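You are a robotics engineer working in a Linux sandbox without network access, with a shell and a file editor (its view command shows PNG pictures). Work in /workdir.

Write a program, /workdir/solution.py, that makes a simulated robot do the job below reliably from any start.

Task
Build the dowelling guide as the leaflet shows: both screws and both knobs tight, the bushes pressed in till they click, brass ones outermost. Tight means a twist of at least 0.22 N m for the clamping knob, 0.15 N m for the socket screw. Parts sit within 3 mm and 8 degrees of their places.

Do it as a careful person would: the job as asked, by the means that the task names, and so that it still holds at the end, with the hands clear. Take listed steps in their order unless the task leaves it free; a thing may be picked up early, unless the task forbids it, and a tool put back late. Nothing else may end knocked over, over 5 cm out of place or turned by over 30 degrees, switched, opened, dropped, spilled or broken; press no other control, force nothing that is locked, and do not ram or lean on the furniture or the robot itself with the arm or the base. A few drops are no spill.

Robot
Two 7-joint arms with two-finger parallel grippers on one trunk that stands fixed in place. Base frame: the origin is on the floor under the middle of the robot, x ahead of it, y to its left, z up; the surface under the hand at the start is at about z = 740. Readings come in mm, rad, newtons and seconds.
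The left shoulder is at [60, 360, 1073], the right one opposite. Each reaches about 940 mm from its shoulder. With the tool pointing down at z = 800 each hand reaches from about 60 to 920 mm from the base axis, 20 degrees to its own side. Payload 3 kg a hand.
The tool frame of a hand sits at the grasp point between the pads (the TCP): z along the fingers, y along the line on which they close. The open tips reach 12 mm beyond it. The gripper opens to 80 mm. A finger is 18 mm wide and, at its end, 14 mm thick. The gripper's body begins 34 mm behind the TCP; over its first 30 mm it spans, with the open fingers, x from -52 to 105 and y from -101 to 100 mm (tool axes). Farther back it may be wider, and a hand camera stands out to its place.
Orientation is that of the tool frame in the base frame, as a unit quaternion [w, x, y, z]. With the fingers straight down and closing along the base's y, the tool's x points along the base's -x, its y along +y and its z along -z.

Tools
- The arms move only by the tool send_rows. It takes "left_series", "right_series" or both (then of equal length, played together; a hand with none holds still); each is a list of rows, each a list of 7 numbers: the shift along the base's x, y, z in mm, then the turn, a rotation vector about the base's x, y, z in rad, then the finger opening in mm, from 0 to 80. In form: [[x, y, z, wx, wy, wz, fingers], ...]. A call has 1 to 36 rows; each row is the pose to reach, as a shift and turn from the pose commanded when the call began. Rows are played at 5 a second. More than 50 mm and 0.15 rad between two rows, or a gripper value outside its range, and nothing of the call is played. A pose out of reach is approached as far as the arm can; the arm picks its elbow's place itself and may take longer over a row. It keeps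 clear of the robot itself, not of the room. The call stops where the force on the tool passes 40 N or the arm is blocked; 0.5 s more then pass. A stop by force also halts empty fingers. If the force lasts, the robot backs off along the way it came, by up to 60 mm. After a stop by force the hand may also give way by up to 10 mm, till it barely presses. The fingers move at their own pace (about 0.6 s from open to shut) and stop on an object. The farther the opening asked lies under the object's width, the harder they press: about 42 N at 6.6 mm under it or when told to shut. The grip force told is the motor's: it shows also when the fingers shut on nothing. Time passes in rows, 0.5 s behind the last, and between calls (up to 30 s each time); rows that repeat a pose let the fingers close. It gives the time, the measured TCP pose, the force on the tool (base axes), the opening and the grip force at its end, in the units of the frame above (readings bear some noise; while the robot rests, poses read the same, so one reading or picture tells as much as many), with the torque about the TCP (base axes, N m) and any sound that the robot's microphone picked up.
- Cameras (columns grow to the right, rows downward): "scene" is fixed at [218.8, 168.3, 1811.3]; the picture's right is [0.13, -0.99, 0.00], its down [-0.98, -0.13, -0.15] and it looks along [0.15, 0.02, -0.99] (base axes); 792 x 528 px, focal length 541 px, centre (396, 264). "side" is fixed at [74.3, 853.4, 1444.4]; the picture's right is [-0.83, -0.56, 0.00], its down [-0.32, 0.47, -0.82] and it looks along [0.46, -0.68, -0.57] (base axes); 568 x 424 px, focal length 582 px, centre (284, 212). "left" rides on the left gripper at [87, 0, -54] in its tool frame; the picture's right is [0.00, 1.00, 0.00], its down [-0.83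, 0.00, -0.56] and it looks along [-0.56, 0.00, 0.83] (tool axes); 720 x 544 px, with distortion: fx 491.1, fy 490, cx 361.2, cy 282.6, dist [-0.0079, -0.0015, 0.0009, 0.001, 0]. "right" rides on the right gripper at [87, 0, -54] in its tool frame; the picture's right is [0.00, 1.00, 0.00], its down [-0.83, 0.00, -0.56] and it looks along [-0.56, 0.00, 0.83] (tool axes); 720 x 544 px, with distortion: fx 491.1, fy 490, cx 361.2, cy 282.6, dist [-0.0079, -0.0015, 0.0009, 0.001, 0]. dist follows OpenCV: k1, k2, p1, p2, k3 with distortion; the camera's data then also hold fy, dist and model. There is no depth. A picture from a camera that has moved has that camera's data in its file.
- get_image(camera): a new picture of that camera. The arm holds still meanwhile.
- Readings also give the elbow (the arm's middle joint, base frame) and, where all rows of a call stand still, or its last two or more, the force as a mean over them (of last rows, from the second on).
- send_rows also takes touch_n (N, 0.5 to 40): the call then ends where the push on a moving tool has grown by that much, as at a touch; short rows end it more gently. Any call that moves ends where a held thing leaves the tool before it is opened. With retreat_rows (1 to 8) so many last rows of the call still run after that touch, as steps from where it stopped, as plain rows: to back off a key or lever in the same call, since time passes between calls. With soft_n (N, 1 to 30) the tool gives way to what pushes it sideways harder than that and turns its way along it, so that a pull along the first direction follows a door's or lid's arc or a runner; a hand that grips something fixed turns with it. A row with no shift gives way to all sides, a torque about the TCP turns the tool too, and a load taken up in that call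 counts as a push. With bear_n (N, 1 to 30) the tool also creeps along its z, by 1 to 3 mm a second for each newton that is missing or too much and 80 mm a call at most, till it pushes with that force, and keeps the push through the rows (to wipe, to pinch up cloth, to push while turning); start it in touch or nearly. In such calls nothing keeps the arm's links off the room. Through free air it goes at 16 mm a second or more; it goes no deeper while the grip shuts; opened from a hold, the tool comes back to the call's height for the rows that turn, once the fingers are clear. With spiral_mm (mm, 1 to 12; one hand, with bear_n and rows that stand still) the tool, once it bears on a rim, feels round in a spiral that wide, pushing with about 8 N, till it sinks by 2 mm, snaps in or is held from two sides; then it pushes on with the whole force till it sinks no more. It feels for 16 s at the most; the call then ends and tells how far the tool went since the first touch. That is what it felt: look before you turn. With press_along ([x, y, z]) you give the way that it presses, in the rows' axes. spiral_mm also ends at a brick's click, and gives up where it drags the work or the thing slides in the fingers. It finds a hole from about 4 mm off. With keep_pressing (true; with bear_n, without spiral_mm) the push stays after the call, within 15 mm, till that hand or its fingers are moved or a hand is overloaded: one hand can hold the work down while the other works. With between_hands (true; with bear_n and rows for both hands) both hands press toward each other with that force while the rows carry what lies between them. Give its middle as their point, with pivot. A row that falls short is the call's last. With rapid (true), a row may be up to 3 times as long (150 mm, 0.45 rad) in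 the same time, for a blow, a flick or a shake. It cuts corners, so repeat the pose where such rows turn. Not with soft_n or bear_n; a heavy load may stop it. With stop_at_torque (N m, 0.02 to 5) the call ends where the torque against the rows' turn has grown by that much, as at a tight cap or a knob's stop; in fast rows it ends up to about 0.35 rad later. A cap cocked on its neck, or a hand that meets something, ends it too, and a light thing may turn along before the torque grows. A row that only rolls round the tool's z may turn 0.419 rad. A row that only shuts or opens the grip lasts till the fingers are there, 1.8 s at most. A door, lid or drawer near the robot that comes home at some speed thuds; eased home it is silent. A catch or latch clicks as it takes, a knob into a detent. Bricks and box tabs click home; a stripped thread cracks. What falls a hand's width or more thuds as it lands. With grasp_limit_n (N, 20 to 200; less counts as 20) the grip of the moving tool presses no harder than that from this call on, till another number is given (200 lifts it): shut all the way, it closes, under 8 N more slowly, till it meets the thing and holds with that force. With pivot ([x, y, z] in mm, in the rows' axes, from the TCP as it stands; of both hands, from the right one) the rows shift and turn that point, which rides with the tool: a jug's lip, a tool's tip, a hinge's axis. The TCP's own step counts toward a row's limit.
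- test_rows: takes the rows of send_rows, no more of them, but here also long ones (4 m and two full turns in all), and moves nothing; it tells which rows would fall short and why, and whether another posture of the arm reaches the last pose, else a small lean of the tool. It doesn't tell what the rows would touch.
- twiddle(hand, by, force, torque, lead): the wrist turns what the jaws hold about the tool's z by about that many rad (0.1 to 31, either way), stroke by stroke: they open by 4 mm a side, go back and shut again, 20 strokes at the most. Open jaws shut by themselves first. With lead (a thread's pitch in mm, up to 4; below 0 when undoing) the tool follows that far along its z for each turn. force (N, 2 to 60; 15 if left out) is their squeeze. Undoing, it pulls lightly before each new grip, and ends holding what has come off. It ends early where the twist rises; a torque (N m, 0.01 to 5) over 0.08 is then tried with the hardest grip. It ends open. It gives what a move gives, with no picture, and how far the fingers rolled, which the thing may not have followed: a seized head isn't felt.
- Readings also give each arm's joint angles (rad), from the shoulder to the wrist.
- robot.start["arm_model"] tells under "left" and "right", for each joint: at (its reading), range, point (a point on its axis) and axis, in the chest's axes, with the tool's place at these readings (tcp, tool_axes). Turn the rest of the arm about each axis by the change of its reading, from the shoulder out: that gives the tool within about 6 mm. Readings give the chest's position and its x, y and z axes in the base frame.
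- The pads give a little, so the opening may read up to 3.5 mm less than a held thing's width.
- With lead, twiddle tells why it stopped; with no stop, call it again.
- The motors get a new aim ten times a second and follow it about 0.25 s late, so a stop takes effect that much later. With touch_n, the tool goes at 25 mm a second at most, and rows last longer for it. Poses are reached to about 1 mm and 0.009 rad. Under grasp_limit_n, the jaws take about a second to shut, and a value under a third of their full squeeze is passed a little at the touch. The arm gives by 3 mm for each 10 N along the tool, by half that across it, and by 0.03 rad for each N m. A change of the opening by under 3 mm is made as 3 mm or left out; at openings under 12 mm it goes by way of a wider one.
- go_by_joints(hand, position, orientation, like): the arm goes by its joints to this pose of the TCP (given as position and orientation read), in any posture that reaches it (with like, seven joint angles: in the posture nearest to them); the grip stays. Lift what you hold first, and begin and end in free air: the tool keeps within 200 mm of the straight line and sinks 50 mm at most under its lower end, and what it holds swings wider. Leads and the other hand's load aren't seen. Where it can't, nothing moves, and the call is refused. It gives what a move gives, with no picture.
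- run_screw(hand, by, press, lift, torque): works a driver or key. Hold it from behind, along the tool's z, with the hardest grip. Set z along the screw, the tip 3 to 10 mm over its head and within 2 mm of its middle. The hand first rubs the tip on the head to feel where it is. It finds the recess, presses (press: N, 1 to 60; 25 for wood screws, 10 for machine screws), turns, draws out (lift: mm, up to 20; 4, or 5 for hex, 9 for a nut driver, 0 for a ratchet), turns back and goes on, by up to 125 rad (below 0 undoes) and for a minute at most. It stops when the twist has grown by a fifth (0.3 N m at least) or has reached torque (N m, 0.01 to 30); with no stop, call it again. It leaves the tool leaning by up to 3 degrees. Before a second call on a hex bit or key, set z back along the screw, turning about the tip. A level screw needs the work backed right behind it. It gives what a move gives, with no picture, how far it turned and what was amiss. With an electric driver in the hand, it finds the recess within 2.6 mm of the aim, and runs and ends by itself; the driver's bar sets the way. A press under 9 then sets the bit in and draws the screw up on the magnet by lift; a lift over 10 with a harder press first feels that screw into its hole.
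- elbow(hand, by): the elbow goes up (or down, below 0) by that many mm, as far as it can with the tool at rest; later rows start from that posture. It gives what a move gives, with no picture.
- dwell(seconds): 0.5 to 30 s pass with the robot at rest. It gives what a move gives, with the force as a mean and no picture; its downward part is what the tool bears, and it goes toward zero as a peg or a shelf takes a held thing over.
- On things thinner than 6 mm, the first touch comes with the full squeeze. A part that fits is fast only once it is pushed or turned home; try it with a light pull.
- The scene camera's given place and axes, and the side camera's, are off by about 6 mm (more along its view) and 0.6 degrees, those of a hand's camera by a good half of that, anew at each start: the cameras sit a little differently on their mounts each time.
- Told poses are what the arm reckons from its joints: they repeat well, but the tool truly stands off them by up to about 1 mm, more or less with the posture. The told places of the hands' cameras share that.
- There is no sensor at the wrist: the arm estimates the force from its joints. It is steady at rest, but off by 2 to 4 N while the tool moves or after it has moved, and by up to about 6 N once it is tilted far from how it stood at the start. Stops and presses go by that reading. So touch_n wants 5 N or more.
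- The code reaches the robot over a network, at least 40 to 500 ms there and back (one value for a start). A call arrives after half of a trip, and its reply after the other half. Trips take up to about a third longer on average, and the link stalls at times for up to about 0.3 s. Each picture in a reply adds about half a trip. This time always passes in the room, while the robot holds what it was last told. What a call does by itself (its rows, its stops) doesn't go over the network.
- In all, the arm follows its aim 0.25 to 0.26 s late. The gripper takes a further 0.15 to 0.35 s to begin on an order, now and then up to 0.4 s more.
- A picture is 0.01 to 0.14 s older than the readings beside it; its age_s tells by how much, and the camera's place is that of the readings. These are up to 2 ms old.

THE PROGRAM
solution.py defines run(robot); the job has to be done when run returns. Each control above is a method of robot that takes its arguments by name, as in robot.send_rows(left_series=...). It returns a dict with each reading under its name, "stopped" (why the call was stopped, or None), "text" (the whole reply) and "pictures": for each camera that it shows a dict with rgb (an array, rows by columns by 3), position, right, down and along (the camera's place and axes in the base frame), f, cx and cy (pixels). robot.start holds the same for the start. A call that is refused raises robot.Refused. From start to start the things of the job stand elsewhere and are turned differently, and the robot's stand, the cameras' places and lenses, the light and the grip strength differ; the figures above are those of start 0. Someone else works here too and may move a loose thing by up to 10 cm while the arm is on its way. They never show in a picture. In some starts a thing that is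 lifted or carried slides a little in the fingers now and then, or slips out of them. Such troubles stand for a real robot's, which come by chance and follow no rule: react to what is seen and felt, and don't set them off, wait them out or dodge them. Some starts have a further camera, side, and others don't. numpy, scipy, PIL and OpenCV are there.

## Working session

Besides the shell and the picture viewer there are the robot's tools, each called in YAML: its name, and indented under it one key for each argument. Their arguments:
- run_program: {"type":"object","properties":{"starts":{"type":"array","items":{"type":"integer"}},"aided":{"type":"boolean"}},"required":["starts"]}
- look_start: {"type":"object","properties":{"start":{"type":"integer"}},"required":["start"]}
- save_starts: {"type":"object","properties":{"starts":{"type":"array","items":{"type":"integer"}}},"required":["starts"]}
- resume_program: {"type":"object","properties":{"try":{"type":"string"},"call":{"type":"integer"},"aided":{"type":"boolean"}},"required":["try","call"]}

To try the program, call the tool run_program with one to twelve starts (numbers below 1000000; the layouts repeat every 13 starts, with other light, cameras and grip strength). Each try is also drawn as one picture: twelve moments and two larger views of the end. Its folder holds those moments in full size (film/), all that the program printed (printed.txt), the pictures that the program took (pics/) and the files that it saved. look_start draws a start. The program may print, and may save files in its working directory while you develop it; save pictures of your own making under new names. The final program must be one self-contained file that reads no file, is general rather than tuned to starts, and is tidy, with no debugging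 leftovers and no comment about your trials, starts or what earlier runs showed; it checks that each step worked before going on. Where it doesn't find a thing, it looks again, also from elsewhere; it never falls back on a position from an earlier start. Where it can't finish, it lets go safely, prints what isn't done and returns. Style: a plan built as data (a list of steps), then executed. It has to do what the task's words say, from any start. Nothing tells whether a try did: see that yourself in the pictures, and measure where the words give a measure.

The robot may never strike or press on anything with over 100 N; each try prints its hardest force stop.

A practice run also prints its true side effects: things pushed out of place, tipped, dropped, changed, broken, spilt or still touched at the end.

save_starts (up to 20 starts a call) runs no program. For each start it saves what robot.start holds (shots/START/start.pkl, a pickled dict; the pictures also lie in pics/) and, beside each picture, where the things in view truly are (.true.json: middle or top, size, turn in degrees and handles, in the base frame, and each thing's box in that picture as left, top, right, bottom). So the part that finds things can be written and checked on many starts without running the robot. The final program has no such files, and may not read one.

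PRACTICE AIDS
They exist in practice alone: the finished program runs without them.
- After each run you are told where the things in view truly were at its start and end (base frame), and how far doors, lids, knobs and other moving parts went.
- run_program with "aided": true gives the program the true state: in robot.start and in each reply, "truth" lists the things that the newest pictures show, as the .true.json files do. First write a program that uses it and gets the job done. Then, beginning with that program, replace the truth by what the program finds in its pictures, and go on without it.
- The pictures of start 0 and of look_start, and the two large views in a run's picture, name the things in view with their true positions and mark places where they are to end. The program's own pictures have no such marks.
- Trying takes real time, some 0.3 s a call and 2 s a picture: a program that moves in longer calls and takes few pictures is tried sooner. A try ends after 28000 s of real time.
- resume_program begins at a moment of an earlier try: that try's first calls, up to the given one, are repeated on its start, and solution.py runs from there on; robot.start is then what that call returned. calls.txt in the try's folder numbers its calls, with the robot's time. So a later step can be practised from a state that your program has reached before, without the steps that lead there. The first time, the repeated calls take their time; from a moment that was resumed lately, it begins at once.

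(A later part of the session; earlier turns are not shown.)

View /workdir/scratch/m1.png

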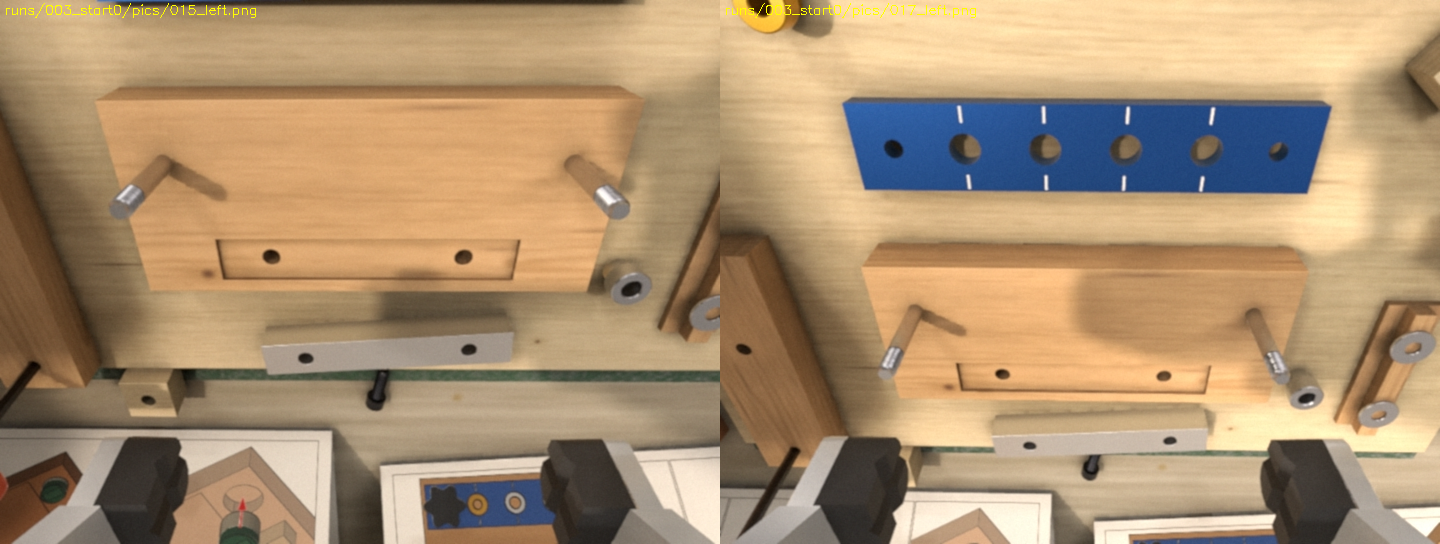

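```bash
cd /workdir; cat > scratch/base0.py <<'E'
import numpy as np, time, pickle
from scipy.spatial.transform import Rotation as Rot

def q2R(q): return Rot.from_quat([q[1],q[2],q[3],q[0]]).as_matrix()
DOWN=np.diag([-1.,1,-1])
def Rz(a): return Rot.from_rotvec([0,0,a]).as_matrix()
def Ry(a): return Rot.from_rotvec([0,a,0]).as_matrix()
def Rx(a): return Rot.from_rotvec([a,0,0]).as_matrix()
D=np.radians
class B:
    def __init__(s,robot):
        s.r=robot; s.st=dict(robot.start); s.cmd={h:s.pose(h) for h in('left','right')}; s.g={h:s.st[h+'_grip_width'] for h in s.cmd}; s.log=[]
        s.truth=robot.start.get('truth')
    def pose(s,h): return np.array(s.st[h+'_position']), q2R(s.st[h+'_orientation'])
    def go(s,h,p=None,R=None,g=None,step=35,hold=0,v=False,**kw):
        p0,R0=s.cmd[h]
        p=p0 if p is None else np.array(p,float); R=R0 if R is None else R
        if g is not None: s.g[h]=g
        d=p-p0; w=Rot.from_matrix(R@R0.T).as_rotvec()
        n=int(max(1,np.ceil(np.linalg.norm(d)/step),np.ceil(np.linalg.norm(w)/0.13)))
        rows=[[float(x) for x in list(d*k/n)+list(w*k/n)+[s.g[h]]] for k in list(range(1,n+1))+[n]*hold]
        r=s.r.send_rows(**{h+'_series':rows},**kw); s.st.update(r)
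        s.cmd[h]=(p,R) if not r['stopped'] else s.pose(h)
        s.show(h,r,v,p,R)
        return r
    def show(s,h,r,v=False,p=None,R=None):
        pm,Rm=s.pose(h)
        extra=[l for l in r['text'].split('\n') if not l.startswith(('t:','left_','right_','chest','left joints','right joints'))]
        print('t',r['t'],h,pm,'err',None if p is None else np.round(pm-p,1),None if R is None else np.round(Rot.from_matrix(Rm@R.T).as_rotvec(),3),'F',r[h+'_force'],'T',r[h+'_torque'],'w',r[h+'_grip_width'],r[h+'_finger_force'],extra)
        if v: print(r['text'])
    def call(s,name,h,**kw):
        r=getattr(s.r,name)(hand=h,**kw); s.st.update(r); s.cmd[h]=s.pose(h); s.show(h,r); return r
    def dwell(s,h,t=1):
        r=s.r.dwell(seconds=t); s.st.update(r); s.show(h,r,False,*s.cmd[h]); return r
    def pic(s,c,tag=''):
        r=s.r.get_image(camera=c)
        s.truth=r.get('truth')
        s.log.append(dict(tag=tag,cam=c,pic=r['pictures'][c],truth=r.get('truth'),st={k:v for k,v in s.st.items() if k not in('pictures','text','truth','arm_model')}))
        return r['pictures'][c]
    def save(s): pickle.dump(s.log,open('log.pkl','wb'))
    def find(s,name):
        t=s.truth
        t=t['things'] if isinstance(t,dict) else t
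        return [x for x in t if x['name']==name]
    def look(s,h,target,dist,R,tag='',g=None):
        al=R@np.array([-0.562,0,0.827]); cam=np.array(target)-al*dist
        s.go(h,cam-R@np.array([87,0,-54]),R,g=g,hold=1)
        return s.pic(h,tag)
E
cat scratch/base0.py > solution.py; cat >> solution.py <<'E'
def run(robot):
    b=B(robot)
    print(type(b.truth), str(b.truth)[:300])
    b.go('right',[400,-400,1066],DOWN)
    b.dwell('right')
    T=Ry(D(30))@DOWN
    for name,p in [('knob',[423,313,765]),('spacer',[345,270,763]),('washer',[492,300,767]),('sbush',[530,249,762])]:
        b.go('left',[p[0],p[1],900])
        b.look('left',p,150,T,name)
        b.look('left',p,145,DOWN,name)
        b.go('left',[p[0],p[1],900])
    for name,p in [('stud',[461,195,800]),('bar',[576,126,770]),('plate',[382,165,762]),('bbush',[324,-6,762]),('screw',[332,-100,757])]:
        b.go('left',[p[0],p[1],920])
        b.look('left',p,170 if name in('stud','bar') else 150,T,name)
        b.look('left',p,170 if name in('stud','bar') else 145,DOWN,name)
        b.go('left',[p[0],p[1],920])
    b.look('left',[481,115,776],260,T,'base')
    b.look('left',[382,115,762],260,T,'plate')
    b.go('left',[400,200,1000],DOWN)
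    for g in (80,40,20,0):
        b.go('left',g=g,hold=4); b.pic('left','g%d'%g)
    b.go('left',[450,150,1000],Rx(D(-0))@DOWN,g=40)
    b.go('right',[450,-150,1000],Rz(D(90))@Ry(D(-56))@DOWN)
    b.pic('right','hand')
    b.go('left',[450,150,1000],Rz(D(-90))@DOWN,g=40)
    b.pic('right','hand')
    b.save()
E
```

```text
(no output)
```

run_program:
  starts: [0]
  aided: true

```text
start 0: the program ran to its end; ended at 88 s after 74 calls; force stops 0; side effects: none; picture: runs/004_start0/film.png
truly, at the start (base frame, mm): dowelling guide base middle [481.0, 115.0, 788.0], turned -90.0 degrees; aluminium stop bar middle [576.0, 126.0, 761.0], turned -86.0 degrees; blue guide plate middle [382.0, 115.0, 757.0], turned -90.0 degrees; spacer block middle [345.0, 270.0, 763.0], turned -128.0 degrees; wide washer middle [492.0, 300.0, 767.0], turned -90.0 degrees; spacer block middle [620.0, -22.0, 754.0], turned 90.0 degrees; wide washer middle [548.0, 300.0, 767.0], turned -90.0 degrees; clamping knob middle [423.0, 313.0, 765.0], turned 9.0 degrees; socket screw middle [627.0, 123.0, 746.0], turned 168.0 degrees; clamping knob middle [286.0, 197.0, 765.0], turned -164.0 degrees; socket screw middle [332.0, -100.0, 757.0], turned -105.0 degrees; brass bush middle [265.0, 75.0, 753.0], turned -3.0 degrees; steel bush middle [263.0, -12.0, 753.0], turned 12.0 degrees; steel bush middle [530.0, 249.0, 762.0], turned 71.0 degrees; brass bush middle [324.0, -6.0, 762.0], turned -56.0 degrees; t-handle hex key middle [582.0, -75.0, 810.0], turned -90.0 degrees
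truly, at the end (base frame, mm): dowelling guide base middle [481.0, 115.0, 788.0], turned -90.0 degrees; aluminium stop bar middle [576.0, 126.0, 761.0], turned -86.0 degrees; blue guide plate middle [382.0, 115.0, 757.0], turned -90.0 degrees; spacer block middle [345.0, 270.0, 763.0], turned -128.0 degrees; wide washer middle [492.0, 300.0, 767.0], turned -90.0 degrees; spacer block middle [620.0, -22.0, 754.0], turned 90.0 degrees; wide washer middle [548.0, 300.0, 767.0], turned -90.0 degrees; clamping knob middle [423.0, 313.0, 765.0], turned 9.0 degrees; socket screw middle [627.0, 123.0, 746.0], turned 168.0 degrees; clamping knob middle [286.0, 197.0, 765.0], turned -164.0 degrees; socket screw middle [332.0, -100.0, 757.0], turned -105.0 degrees; brass bush middle [265.0, 75.0, 753.0], turned -3.0 degrees; steel bush middle [263.0, -12.0, 753.0], turned 12.0 degrees; steel bush middle [530.0, 249.0, 762.0], turned 71.0 degrees; brass bush middle [324.0, -6.0, 762.0], turned -56.0 degrees; t-handle hex key middle [582.0, -75.0, 810.0], turned -90.0 degrees
51.5 left [382.1 165.1 920.1] err [0.1 0.1 0.1] [-0.004  0.002  0.004] F [0.3, 0.5, -0.3] T [-0.1, 0.08, -0.11] w 80.0 0.0 []
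t 53.3 left [323.7  -7.  920.2] err [-0.3 -1.   0.2] [0.    0.002 0.004] F [0.4, 0.0, -0.8] T [-0.04, 0.32, -0.03] w 80.0 0.1 []
t 55.3 left [361.4  -5.6 820.3] err [ 0.   0.4 -1. ] [0.004 0.    0.001] F [-2.4, 2.5, -1.5] T [-0.35, -0.11, 0.18] w 80.0 0.1 []
t 57.4 left [329.   -5.8 828.2] err [-0.5  0.2  0.3] [ 0.    -0.002  0.002] F [-0.8, 0.0, -0.7] T [-0.04, -0.04, -0.15] w 80.0 0.0 []
t 58.8 left [323.6  -6.2 919.7] err [-0.4 -0.2 -0.3] [0.    0.    0.002] F [-0.2, -0.6, -1.8] T [0.04, 0.05, -0.02] w 80.0 0.1 []
t 60.0 left [331.4 -99.9 919.5] err [-0.6  0.1 -0.5] [0.004 0.    0.004] F [-0.9, 0.8, -0.7] T [-0.14, 0.11, -0.05] w 80.0 0.1 []
t 61.8 left [ 369.7 -100.   815.8] err [ 0.3  0.  -0.5] [0.    0.002 0.   ] F [-1.8, 1.9, -0.9] T [-0.19, 0.0, 0.05] w 80.0 0.0 []
t 63.8 left [336.7 -99.9 822.6] err [-0.8  0.1 -0.3] [ 0.004  0.    -0.002] F [0.2, -0.2, -1.4] T [-0.08, 0.09, -0.03] w 80.0 0.0 []
t 65.3 left [ 331.5 -100.5  919.6] err [-0.5 -0.5 -0.4] [ 0.002  0.002 -0.002] F [-0.3, -0.1, -1.7] T [-0.02, 0.01, -0.11] w 80.0 0.0 []
t 67.9 left [510.5 115.3 944.7] err [ 0.2  0.3 -0.3] [-0.001  0.    -0.004] F [-1.1, 1.7, -1.4] T [-0.15, 0.02, 0.09] w 80.0 0.1 []
t 69.5 left [411.  115.3 931.1] err [-0.3  0.3  0.1] [-0.002 -0.002 -0.001] F [-1.6, 1.6, -1.5] T [-0.2, 0.09, 0.01] w 80.0 0.1 []
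t 71.3 left [ 400.  200. 1000.] err [0. 0. 0.] [-0.004  0.     0.002] F [0.1, -1.1, -0.8] T [0.02, 0.1, -0.1] w 80.0 0.0 []
t 73.0 left [399.8 200.1 999.8] err [-0.2  0.1 -0.2] [-0.002  0.002  0.   ] F [-0.2, -0.2, -0.6] T [-0.01, 0.03, -0.16] w 80.0 0.1 []
t 75.2 left [399.8 200.1 999.8] err [-0.2  0.1 -0.2] [-0.002  0.002  0.   ] F [-0.5, -0.3, -0.6] T [-0.02, -0.03, -0.14] w 40.0 0.0 []
t 77.4 left [399.8 200.1 999.8] err [-0.2  0.1 -0.2] [-0.002  0.002  0.   ] F [-0.3, -0.4, -0.8] T [-0.03, 0.02, -0.14] w 20.0 0.0 []
t 79.6 left [399.8 200.1 999.8] err [-0.2  0.1 -0.2] [-0.002  0.002  0.   ] F [-0.1, -0.4, -0.7] T [0.01, 0.02, -0.14] w 0.0 31.9 []
t 81.0 left [450.1 149.9 999.8] err [ 0.1 -0.1 -0.2] [0.    0.004 0.   ] F [-0.1, 1.2, -0.3] T [-0.3, 0.21, -0.05] w 40.0 0.0 []
t 84.6 right [ 450.3 -150.3  999.5] err [ 0.3 -0.3 -0.5] [-0.     0.002  0.003] F [-2.0, -2.2, -1.3] T [0.35, -0.21, 0.02] w 80.0 0.0 []
t 88.0 left [449.7 149.5 999.7] err [-0.3 -0.5 -0.3] [ 0.003  0.003 -0.003] F [0.1, 0.8, -0.8] T [-0.2, 0.06, -0.15] w 40.0 0.1 []
```

```bash
cd /workdir; head -5 runs/004_start0/printed.txt | cut -c1-400; ls runs/004_start0; cat > scratch/lv.py <<'E'
import pickle,sys,cv2,numpy as np
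def load(run): return pickle.load(open(f'/workdir/runs/{run}/log.pkl','rb'))
def sheet(ims,out,cols):
    h=max(i.shape[0] for i in ims); w=max(i.shape[1] for i in ims)
    rows=(len(ims)+cols-1)//cols
    M=np.zeros((rows*h,cols*w,3),np.uint8)
    for k,i in enumerate(ims):
        r,c=divmod(k,cols); M[r*h:r*h+i.shape[0],c*w:c*w+i.shape[1]]=i
    cv2.imwrite(out,M[:,:,::-1])
E
python3 - <<'E'
import sys; sys.path.insert(0,'scratch')
from lv import *
L=load('004_start0')
print([ (i,l['tag']) for i,l in enumerate(L)])
ims=[]
for i in [0,2,4,6,14,16,1,3,5,7,15,17]:
    im=L[i]['pic']['rgb'][282-90:282+90,361-90:361+90]
    ims.append(cv2.resize(im,None,fx=1.6,fy=1.6,interpolation=cv2.INTER_CUBIC))
sheet(ims,'scratch/m1.png',6)
sheet([L[i]['pic']['rgb'] for i in (22,23,24,25)],'scratch/m2.png',2)
E
```

```text
<class 'list'> [{'name': 'dowelling guide base', 'centre': [481.0, 115.0, 788.0], 'size': [216.0, 92.0, 72.0], 'yaw': -90.0, 'tilt': 0, 'foot_top_z': [752.0, 824.0]}, {'name': 'aluminium stop bar', 'centre': [576.0, 126.0, 761.0], 'size': [140.0, 22.0, 18.0], 'yaw': -86.0, 'tilt': 0, 'foot_top_z': [752.0, 770.0]},
t 3.2 right [ 399.7 -400.4 1065.4] err [-0.3 -0.4 -0.6] [0.002 0.    0.   ] F [0.3, -0.8, 0.3] T [0.05, 0.01, -0.14] w 80.0 0.0 []
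t 4.8 right [ 399.9 -400.3 1065.7] err [-0.1 -0.3 -0.3] [0. 0. 0.] F [0.1, -1.0, -0.2] T [0.09, 0.04, -0.14] w 80.0 0.2 []
t 6.8 left [422.2 312.7 899.5] err [-0.8 -0.3 -0.5] [0.002 0.    0.002] F [0.8, -0.4, 0.1] T [-0.06, 0.13, -0.03] w 80.0 0.0 []
t 8.7 left [460.4 313.2 824.2] err [ 0.   0.2 -0.1] [-0.002 -0.004 -0.001] F [-1.7, 2.1, -1.5] T [-0.27, 0.02, 0.12] w 80.0 0.1 []
calls.txt
film
film.png
log.pkl
pics
printed.txt
solution.py
[(0, 'knob'), (1, 'knob'), (2, 'spacer'), (3, 'spacer'), (4, 'washer'), (5, 'washer'), (6, 'sbush'), (7, 'sbush'), (8, 'stud'), (9, 'stud'), (10, 'bar'), (11, 'bar'), (12, 'plate'), (13, 'plate'), (14, 'bbush'), (15, 'bbush'), (16, 'screw'), (17, 'screw'), (18, 'base'), (19, 'plate'), (20, 'g80'), (21, 'g40'), (22, 'g20'), (23, 'g0'), (24, 'hand'), (25, 'hand')]
```

View /workdir/scratch/m1.png

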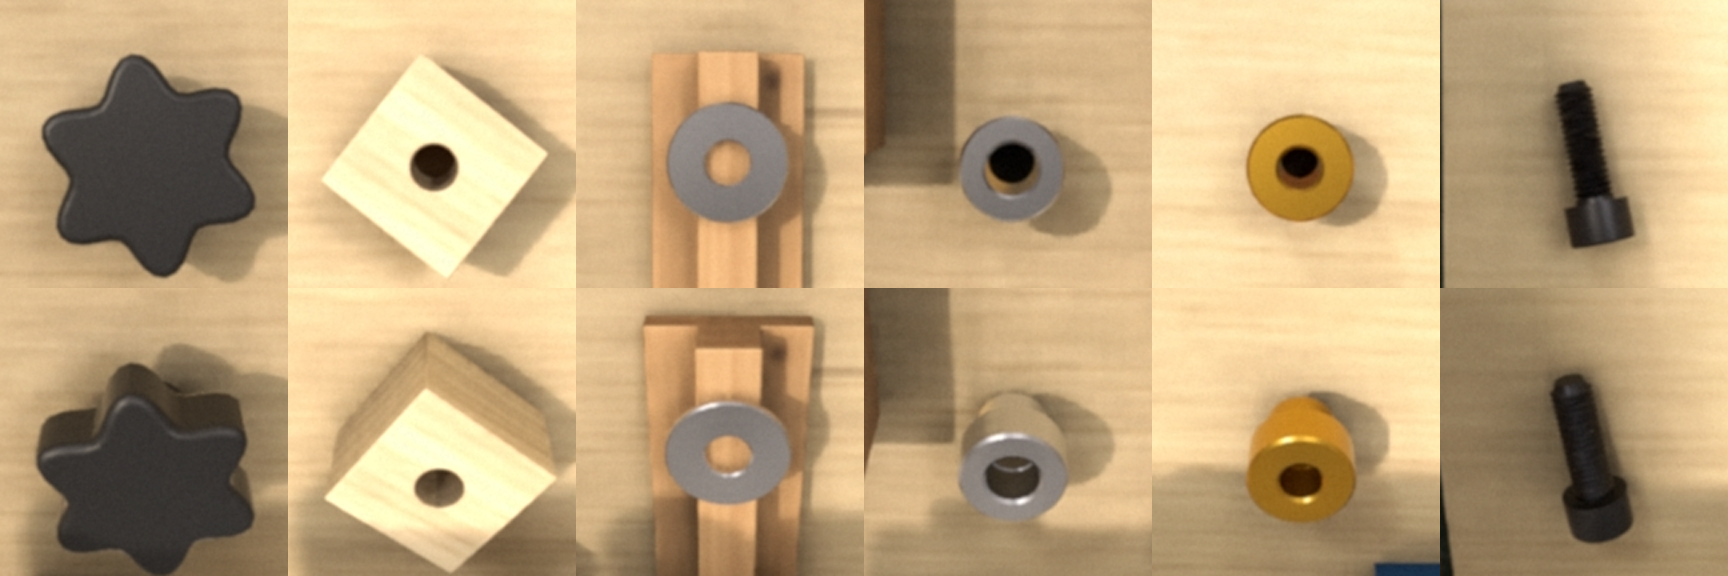

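View /workdir/scratch/m2.png

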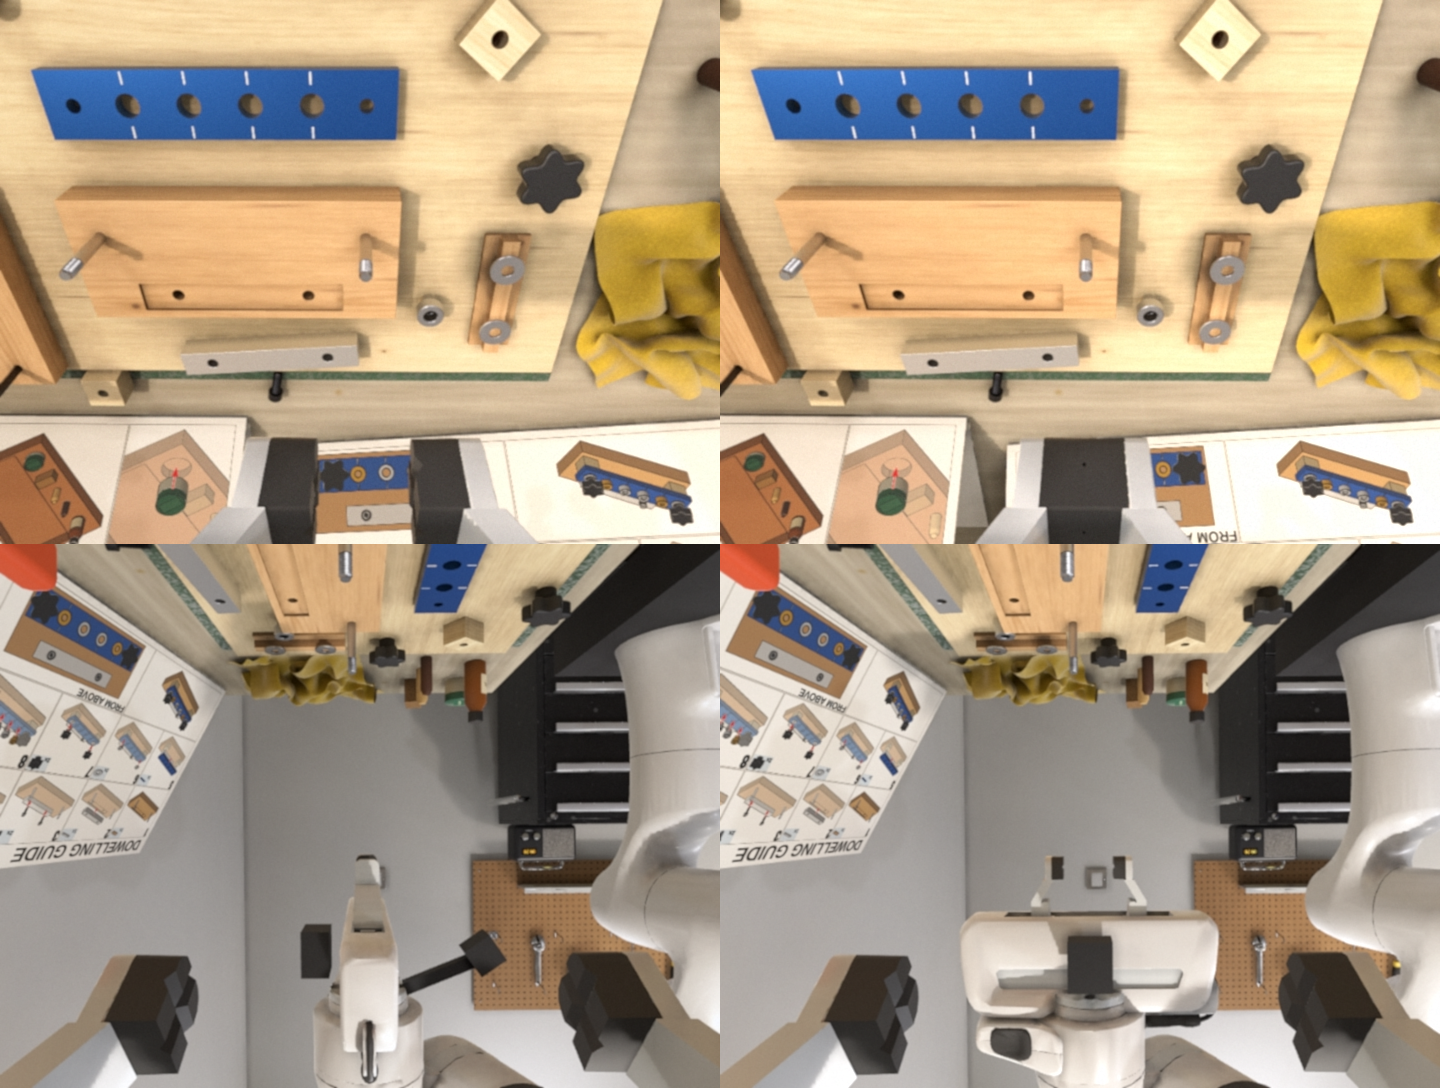

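```bash
cd /workdir; cat scratch/base0.py > solution.py; cat >> solution.py <<'E'
def run(robot):
    b=B(robot)
    b.go('right',[400,-300,1066],DOWN)
    b.go('left',[450,150,1000],DOWN,g=80)
    R=Rz(D(90))@Ry(D(-56))@DOWN
    b.go('right',[450,-100,1000],R)
    b.look('right',[450,150,1020],260,R,'handside')
    b.go('left',[450,150,1000],Rz(D(-90))@DOWN,g=40)
    b.pic('right','handfront')
    b.go('right',[450,-100,1000],R)
    b.go('left',[450,150,1000],Ry(0)@Rx(D(-60))@Rz(D(-90))@DOWN,g=80)
    b.pic('right','hand3')
    b.go('left',[450,250,1000],DOWN,g=80)
    b.go('right',[400,-350,1066],DOWN)
    # low side views
    R=Rz(D(-90))@Ry(D(-30))@DOWN
    for name,p in [('knob',[286,197,765]),('bush',[265,75,753]),('bush',[263,-12,753])]:
        b.look('left',p,250,R,name)
        b.look('left',p,165,R,name)
    b.go('left',[350,250,1000],DOWN,g=80)
    R=Ry(D(-25))@DOWN
    b.look('left',[461,200,815],150,R,'stud')
    b.go('left',[450,250,1000],DOWN,g=80)
    b.look('left',[582,-75,850],200,DOWN,'key')
    b.save()
E
```

```text
(no output)
```

run_program:
  starts: [0]
  aided: true

```text
start 0: the program ran to its end; ended at 45 s after 30 calls; force stops 0; side effects: none; picture: runs/005_start0/film.png
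truly, at the start (base frame, mm): dowelling guide base middle [481.0, 115.0, 788.0], turned -90.0 degrees; aluminium stop bar middle [576.0, 126.0, 761.0], turned -86.0 degrees; blue guide plate middle [382.0, 115.0, 757.0], turned -90.0 degrees; spacer block middle [345.0, 270.0, 763.0], turned -128.0 degrees; wide washer middle [492.0, 300.0, 767.0], turned -90.0 degrees; spacer block middle [620.0, -22.0, 754.0], turned 90.0 degrees; wide washer middle [548.0, 300.0, 767.0], turned -90.0 degrees; clamping knob middle [423.0, 313.0, 765.0], turned 9.0 degrees; socket screw middle [627.0, 123.0, 746.0], turned 168.0 degrees; clamping knob middle [286.0, 197.0, 765.0], turned -164.0 degrees; socket screw middle [332.0, -100.0, 757.0], turned -105.0 degrees; brass bush middle [265.0, 75.0, 753.0], turned -3.0 degrees; steel bush middle [263.0, -12.0, 753.0], turned 12.0 degrees; steel bush middle [530.0, 249.0, 762.0], turned 71.0 degrees; brass bush middle [324.0, -6.0, 762.0], turned -56.0 degrees; t-handle hex key middle [582.0, -75.0, 810.0], turned -90.0 degrees
truly, at the end (base frame, mm): dowelling guide base middle [481.0, 115.0, 788.0], turned -90.0 degrees; aluminium stop bar middle [576.0, 126.0, 761.0], turned -86.0 degrees; blue guide plate middle [382.0, 115.0, 757.0], turned -90.0 degrees; spacer block middle [345.0, 270.0, 763.0], turned -128.0 degrees; wide washer middle [492.0, 300.0, 767.0], turned -90.0 degrees; spacer block middle [620.0, -22.0, 754.0], turned 90.0 degrees; wide washer middle [548.0, 300.0, 767.0], turned -90.0 degrees; clamping knob middle [423.0, 313.0, 765.0], turned 9.0 degrees; socket screw middle [627.0, 123.0, 746.0], turned 168.0 degrees; clamping knob middle [286.0, 197.0, 765.0], turned -164.0 degrees; socket screw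 middle [332.0, -100.0, 757.0], turned -105.0 degrees; brass bush middle [265.0, 75.0, 753.0], turned -3.0 degrees; steel bush middle [263.0, -12.0, 753.0], turned 12.0 degrees; steel bush middle [530.0, 249.0, 762.0], turned 71.0 degrees; brass bush middle [324.0, -6.0, 762.0], turned -56.0 degrees; t-handle hex key middle [582.0, -75.0, 810.0], turned -90.0 degrees
0.002 0.    0.002] F [-0.2, -0.5, -0.2] T [-0.05, 0.1, 0.02] w 80.0 0.1 []
t 8.3 right [450.  -99.8 999.8] err [ 0.   0.2 -0.2] [-0.001 -0.001  0.004] F [-0.8, -3.4, -0.8] T [0.38, -0.03, -0.03] w 80.0 0.0 []
t 9.8 right [ 450.   -16.9 1061. ] err [ 0.  -0.3 -0. ] [-0.003  0.     0.   ] F [-0.9, -4.4, -1.4] T [0.48, -0.08, -0.05] w 80.0 0.1 []
t 13.2 left [ 449.7  149.6 1000.1] err [-0.3 -0.4  0.1] [0.001 0.001 0.003] F [-0.9, 0.0, 0.0] T [-0.13, 0.05, -0.11] w 40.0 0.2 []
t 14.7 right [ 449.2 -100.4 1000. ] err [-0.8 -0.4  0. ] [-0.    -0.001  0.001] F [-1.9, -3.6, -1.0] T [0.46, -0.03, -0.08] w 80.0 0.1 []
t 17.1 left [449.5 149.4 999.5] err [-0.5 -0.6 -0.5] [ 0.003 -0.003 -0.002] F [0.4, -0.2, -0.7] T [-0.01, 0.34, -0.11] w 80.0 0.1 []
t 21.0 left [450.4 250.7 999.6] err [ 0.4  0.7 -0.4] [-0.002  0.002  0.008] F [0.3, -0.1, -0.2] T [-0.12, 0.02, -0.04] w 80.0 0.0 []
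t 24.4 right [ 399.3 -349.9 1066. ] err [-0.7  0.1  0. ] [-0.004  0.    -0.004] F [-0.8, -0.1, 0.3] T [0.0, -0.11, -0.14] w 80.0 0.1 []
t 27.4 left [335.9 298.7 908.9] err [ 49.9 -21.   38.4] [0.123 0.125 0.457] F [-0.3, -1.8, 0.3] T [0.14, 0.08, -0.09] w 80.0 0.1 ['left hand out of reach, approached as far as the arm can: row 10 (row 10: joint 4 at its end (1 is at the shoulder); short by 16.0 mm and 0.105 rad)']
t 29.0 left [336.3 222.3 872.1] err [ 50.3 -20.9  38.6] [0.126 0.126 0.457] F [0.4, 1.1, -0.9] T [-0.23, 0.27, -0.05] w 80.0 0.0 []
t 30.4 left [314.6 176.8 897.1] err [ 49.6 -20.9  38.6] [0.126 0.126 0.457] F [1.2, -0.1, -0.8] T [0.03, 0.29, -0.14] w 80.0 0.0 []
t 32.1 left [314.7 100.1 860.3] err [ 49.7 -21.1  38.8] [0.126 0.126 0.46 ] F [0.7, 0.9, -0.2] T [-0.07, 0.25, -0.15] w 80.0 0.2 []
t 33.5 left [313.   90.2 897.2] err [ 50.  -20.5  38.7] [0.126 0.126 0.457] F [-0.6, -0.3, -0.5] T [-0.02, 0.03, -0.18] w 80.0 0.0 []
t 35.1 left [312.9  13.2 860. ] err [ 49.9 -21.   38.5] [0.126 0.126 0.457] F [0.8, -0.3, 0.3] T [0.05, 0.31, -0.09] w 80.0 0.1 []
t 38.5 left [ 399.6  229.  1039.1] err [ 49.6 -21.   39.1] [0.117 0.123 0.463] F [-0.1, 1.6, -1.0] T [-0.2, 0.07, 0.01] w 80.0 0.1 []
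t 40.4 left [483.7 179.4 918.3] err [ 49.9 -20.6  38.7] [-0.081  0.126  0.466] F [-0.1, 0.1, -0.3] T [-0.07, 0.01, -0.01] w 80.0 0.0 []
t 42.0 left [ 499.9  229.5 1038.7] err [ 49.9 -20.5  38.7] [0.125 0.121 0.455] F [-1.4, -0.5, -1.0] T [-0.02, 0.02, -0.11] w 80.0 0.2 []
t 44.9 left [606.4 -96.3 999.7] err [ 49.8 -21.3  38.3] [0.123 0.123 0.457] F [-1.0, 0.4, -1.8] T [-0.14, 0.02, 0.02] w 80.0 0.1 []
```

```bash
cd /workdir; python3 - <<'E'
import sys; sys.path.insert(0,'scratch')
from lv import *
L=load('005_start0')
print([ (i,l['tag']) for i,l in enumerate(L)])
a=[cv2.resize(L[i]['pic']['rgb'][200:500,160:560],None,fx=1.9,fy=1.9,interpolation=cv2.INTER_CUBIC) for i in (0,1)]
im=L[0]['pic']['rgb']
g=lambda x:(255*(x/255.)**0.5).astype(np.uint8)
a.append(cv2.resize(g(im[394:544,40:240]),None,fx=3.8,fy=3.8,interpolation=cv2.INTER_CUBIC))
a.append(cv2.resize(g(L[2]['pic']['rgb'][394:544,500:700]),None,fx=3.8,fy=3.8,interpolation=cv2.INTER_CUBIC))
sheet(a,'scratch/m1.png',2)
E
```

```text
[(0, 'handside'), (1, 'handfront'), (2, 'hand3'), (3, 'knob'), (4, 'knob'), (5, 'bush'), (6, 'bush'), (7, 'bush'), (8, 'bush'), (9, 'stud'), (10, 'key')]
```

View /workdir/scratch/m1.png

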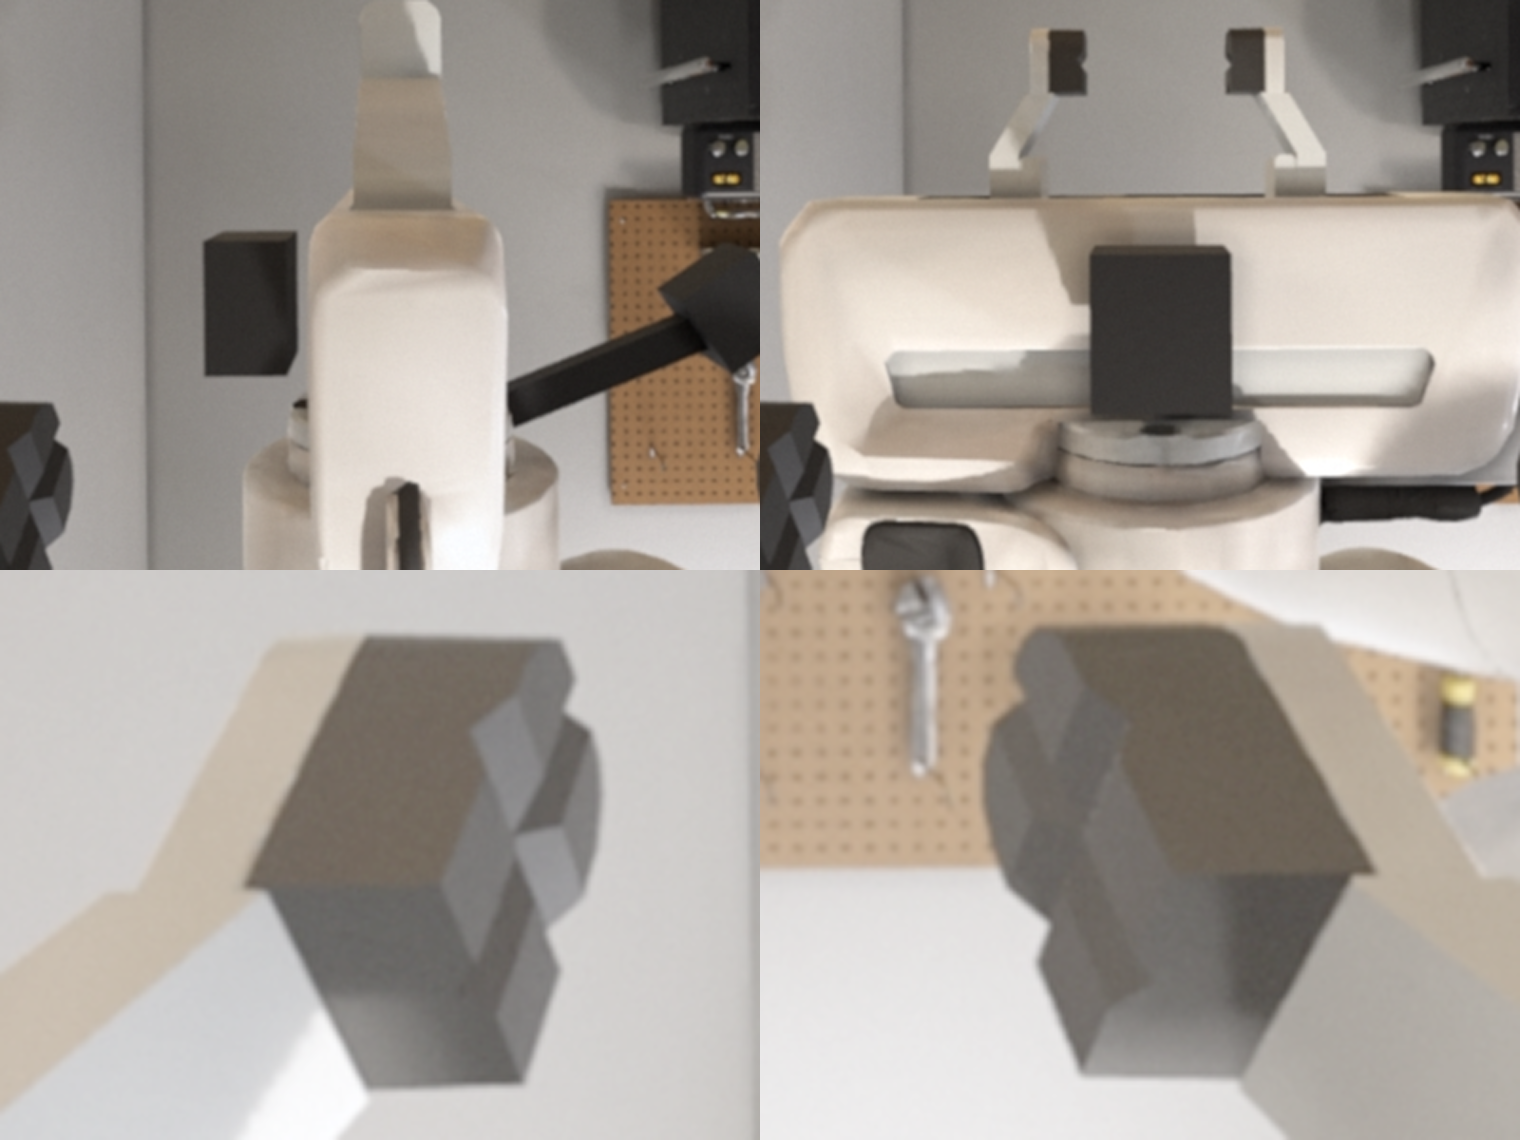

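```bash
cd /workdir; python3 - <<'E'
import sys; sys.path.insert(0,'scratch')
from lv import *
L=load('004_start0'); M=load('005_start0')
def crop(l,x,y,w,h,s): return cv2.resize(l['pic']['rgb'][y:y+h,x:x+w],None,fx=s,fy=s,interpolation=cv2.INTER_CUBIC)
sheet([crop(L[9],120,130,360,270,2),crop(L[10],120,60,480,360,1.5),crop(L[13],200,150,360,270,2),M[10]['pic']['rgb']],'scratch/m1.png',2)
E
```

```text
(no output)
```

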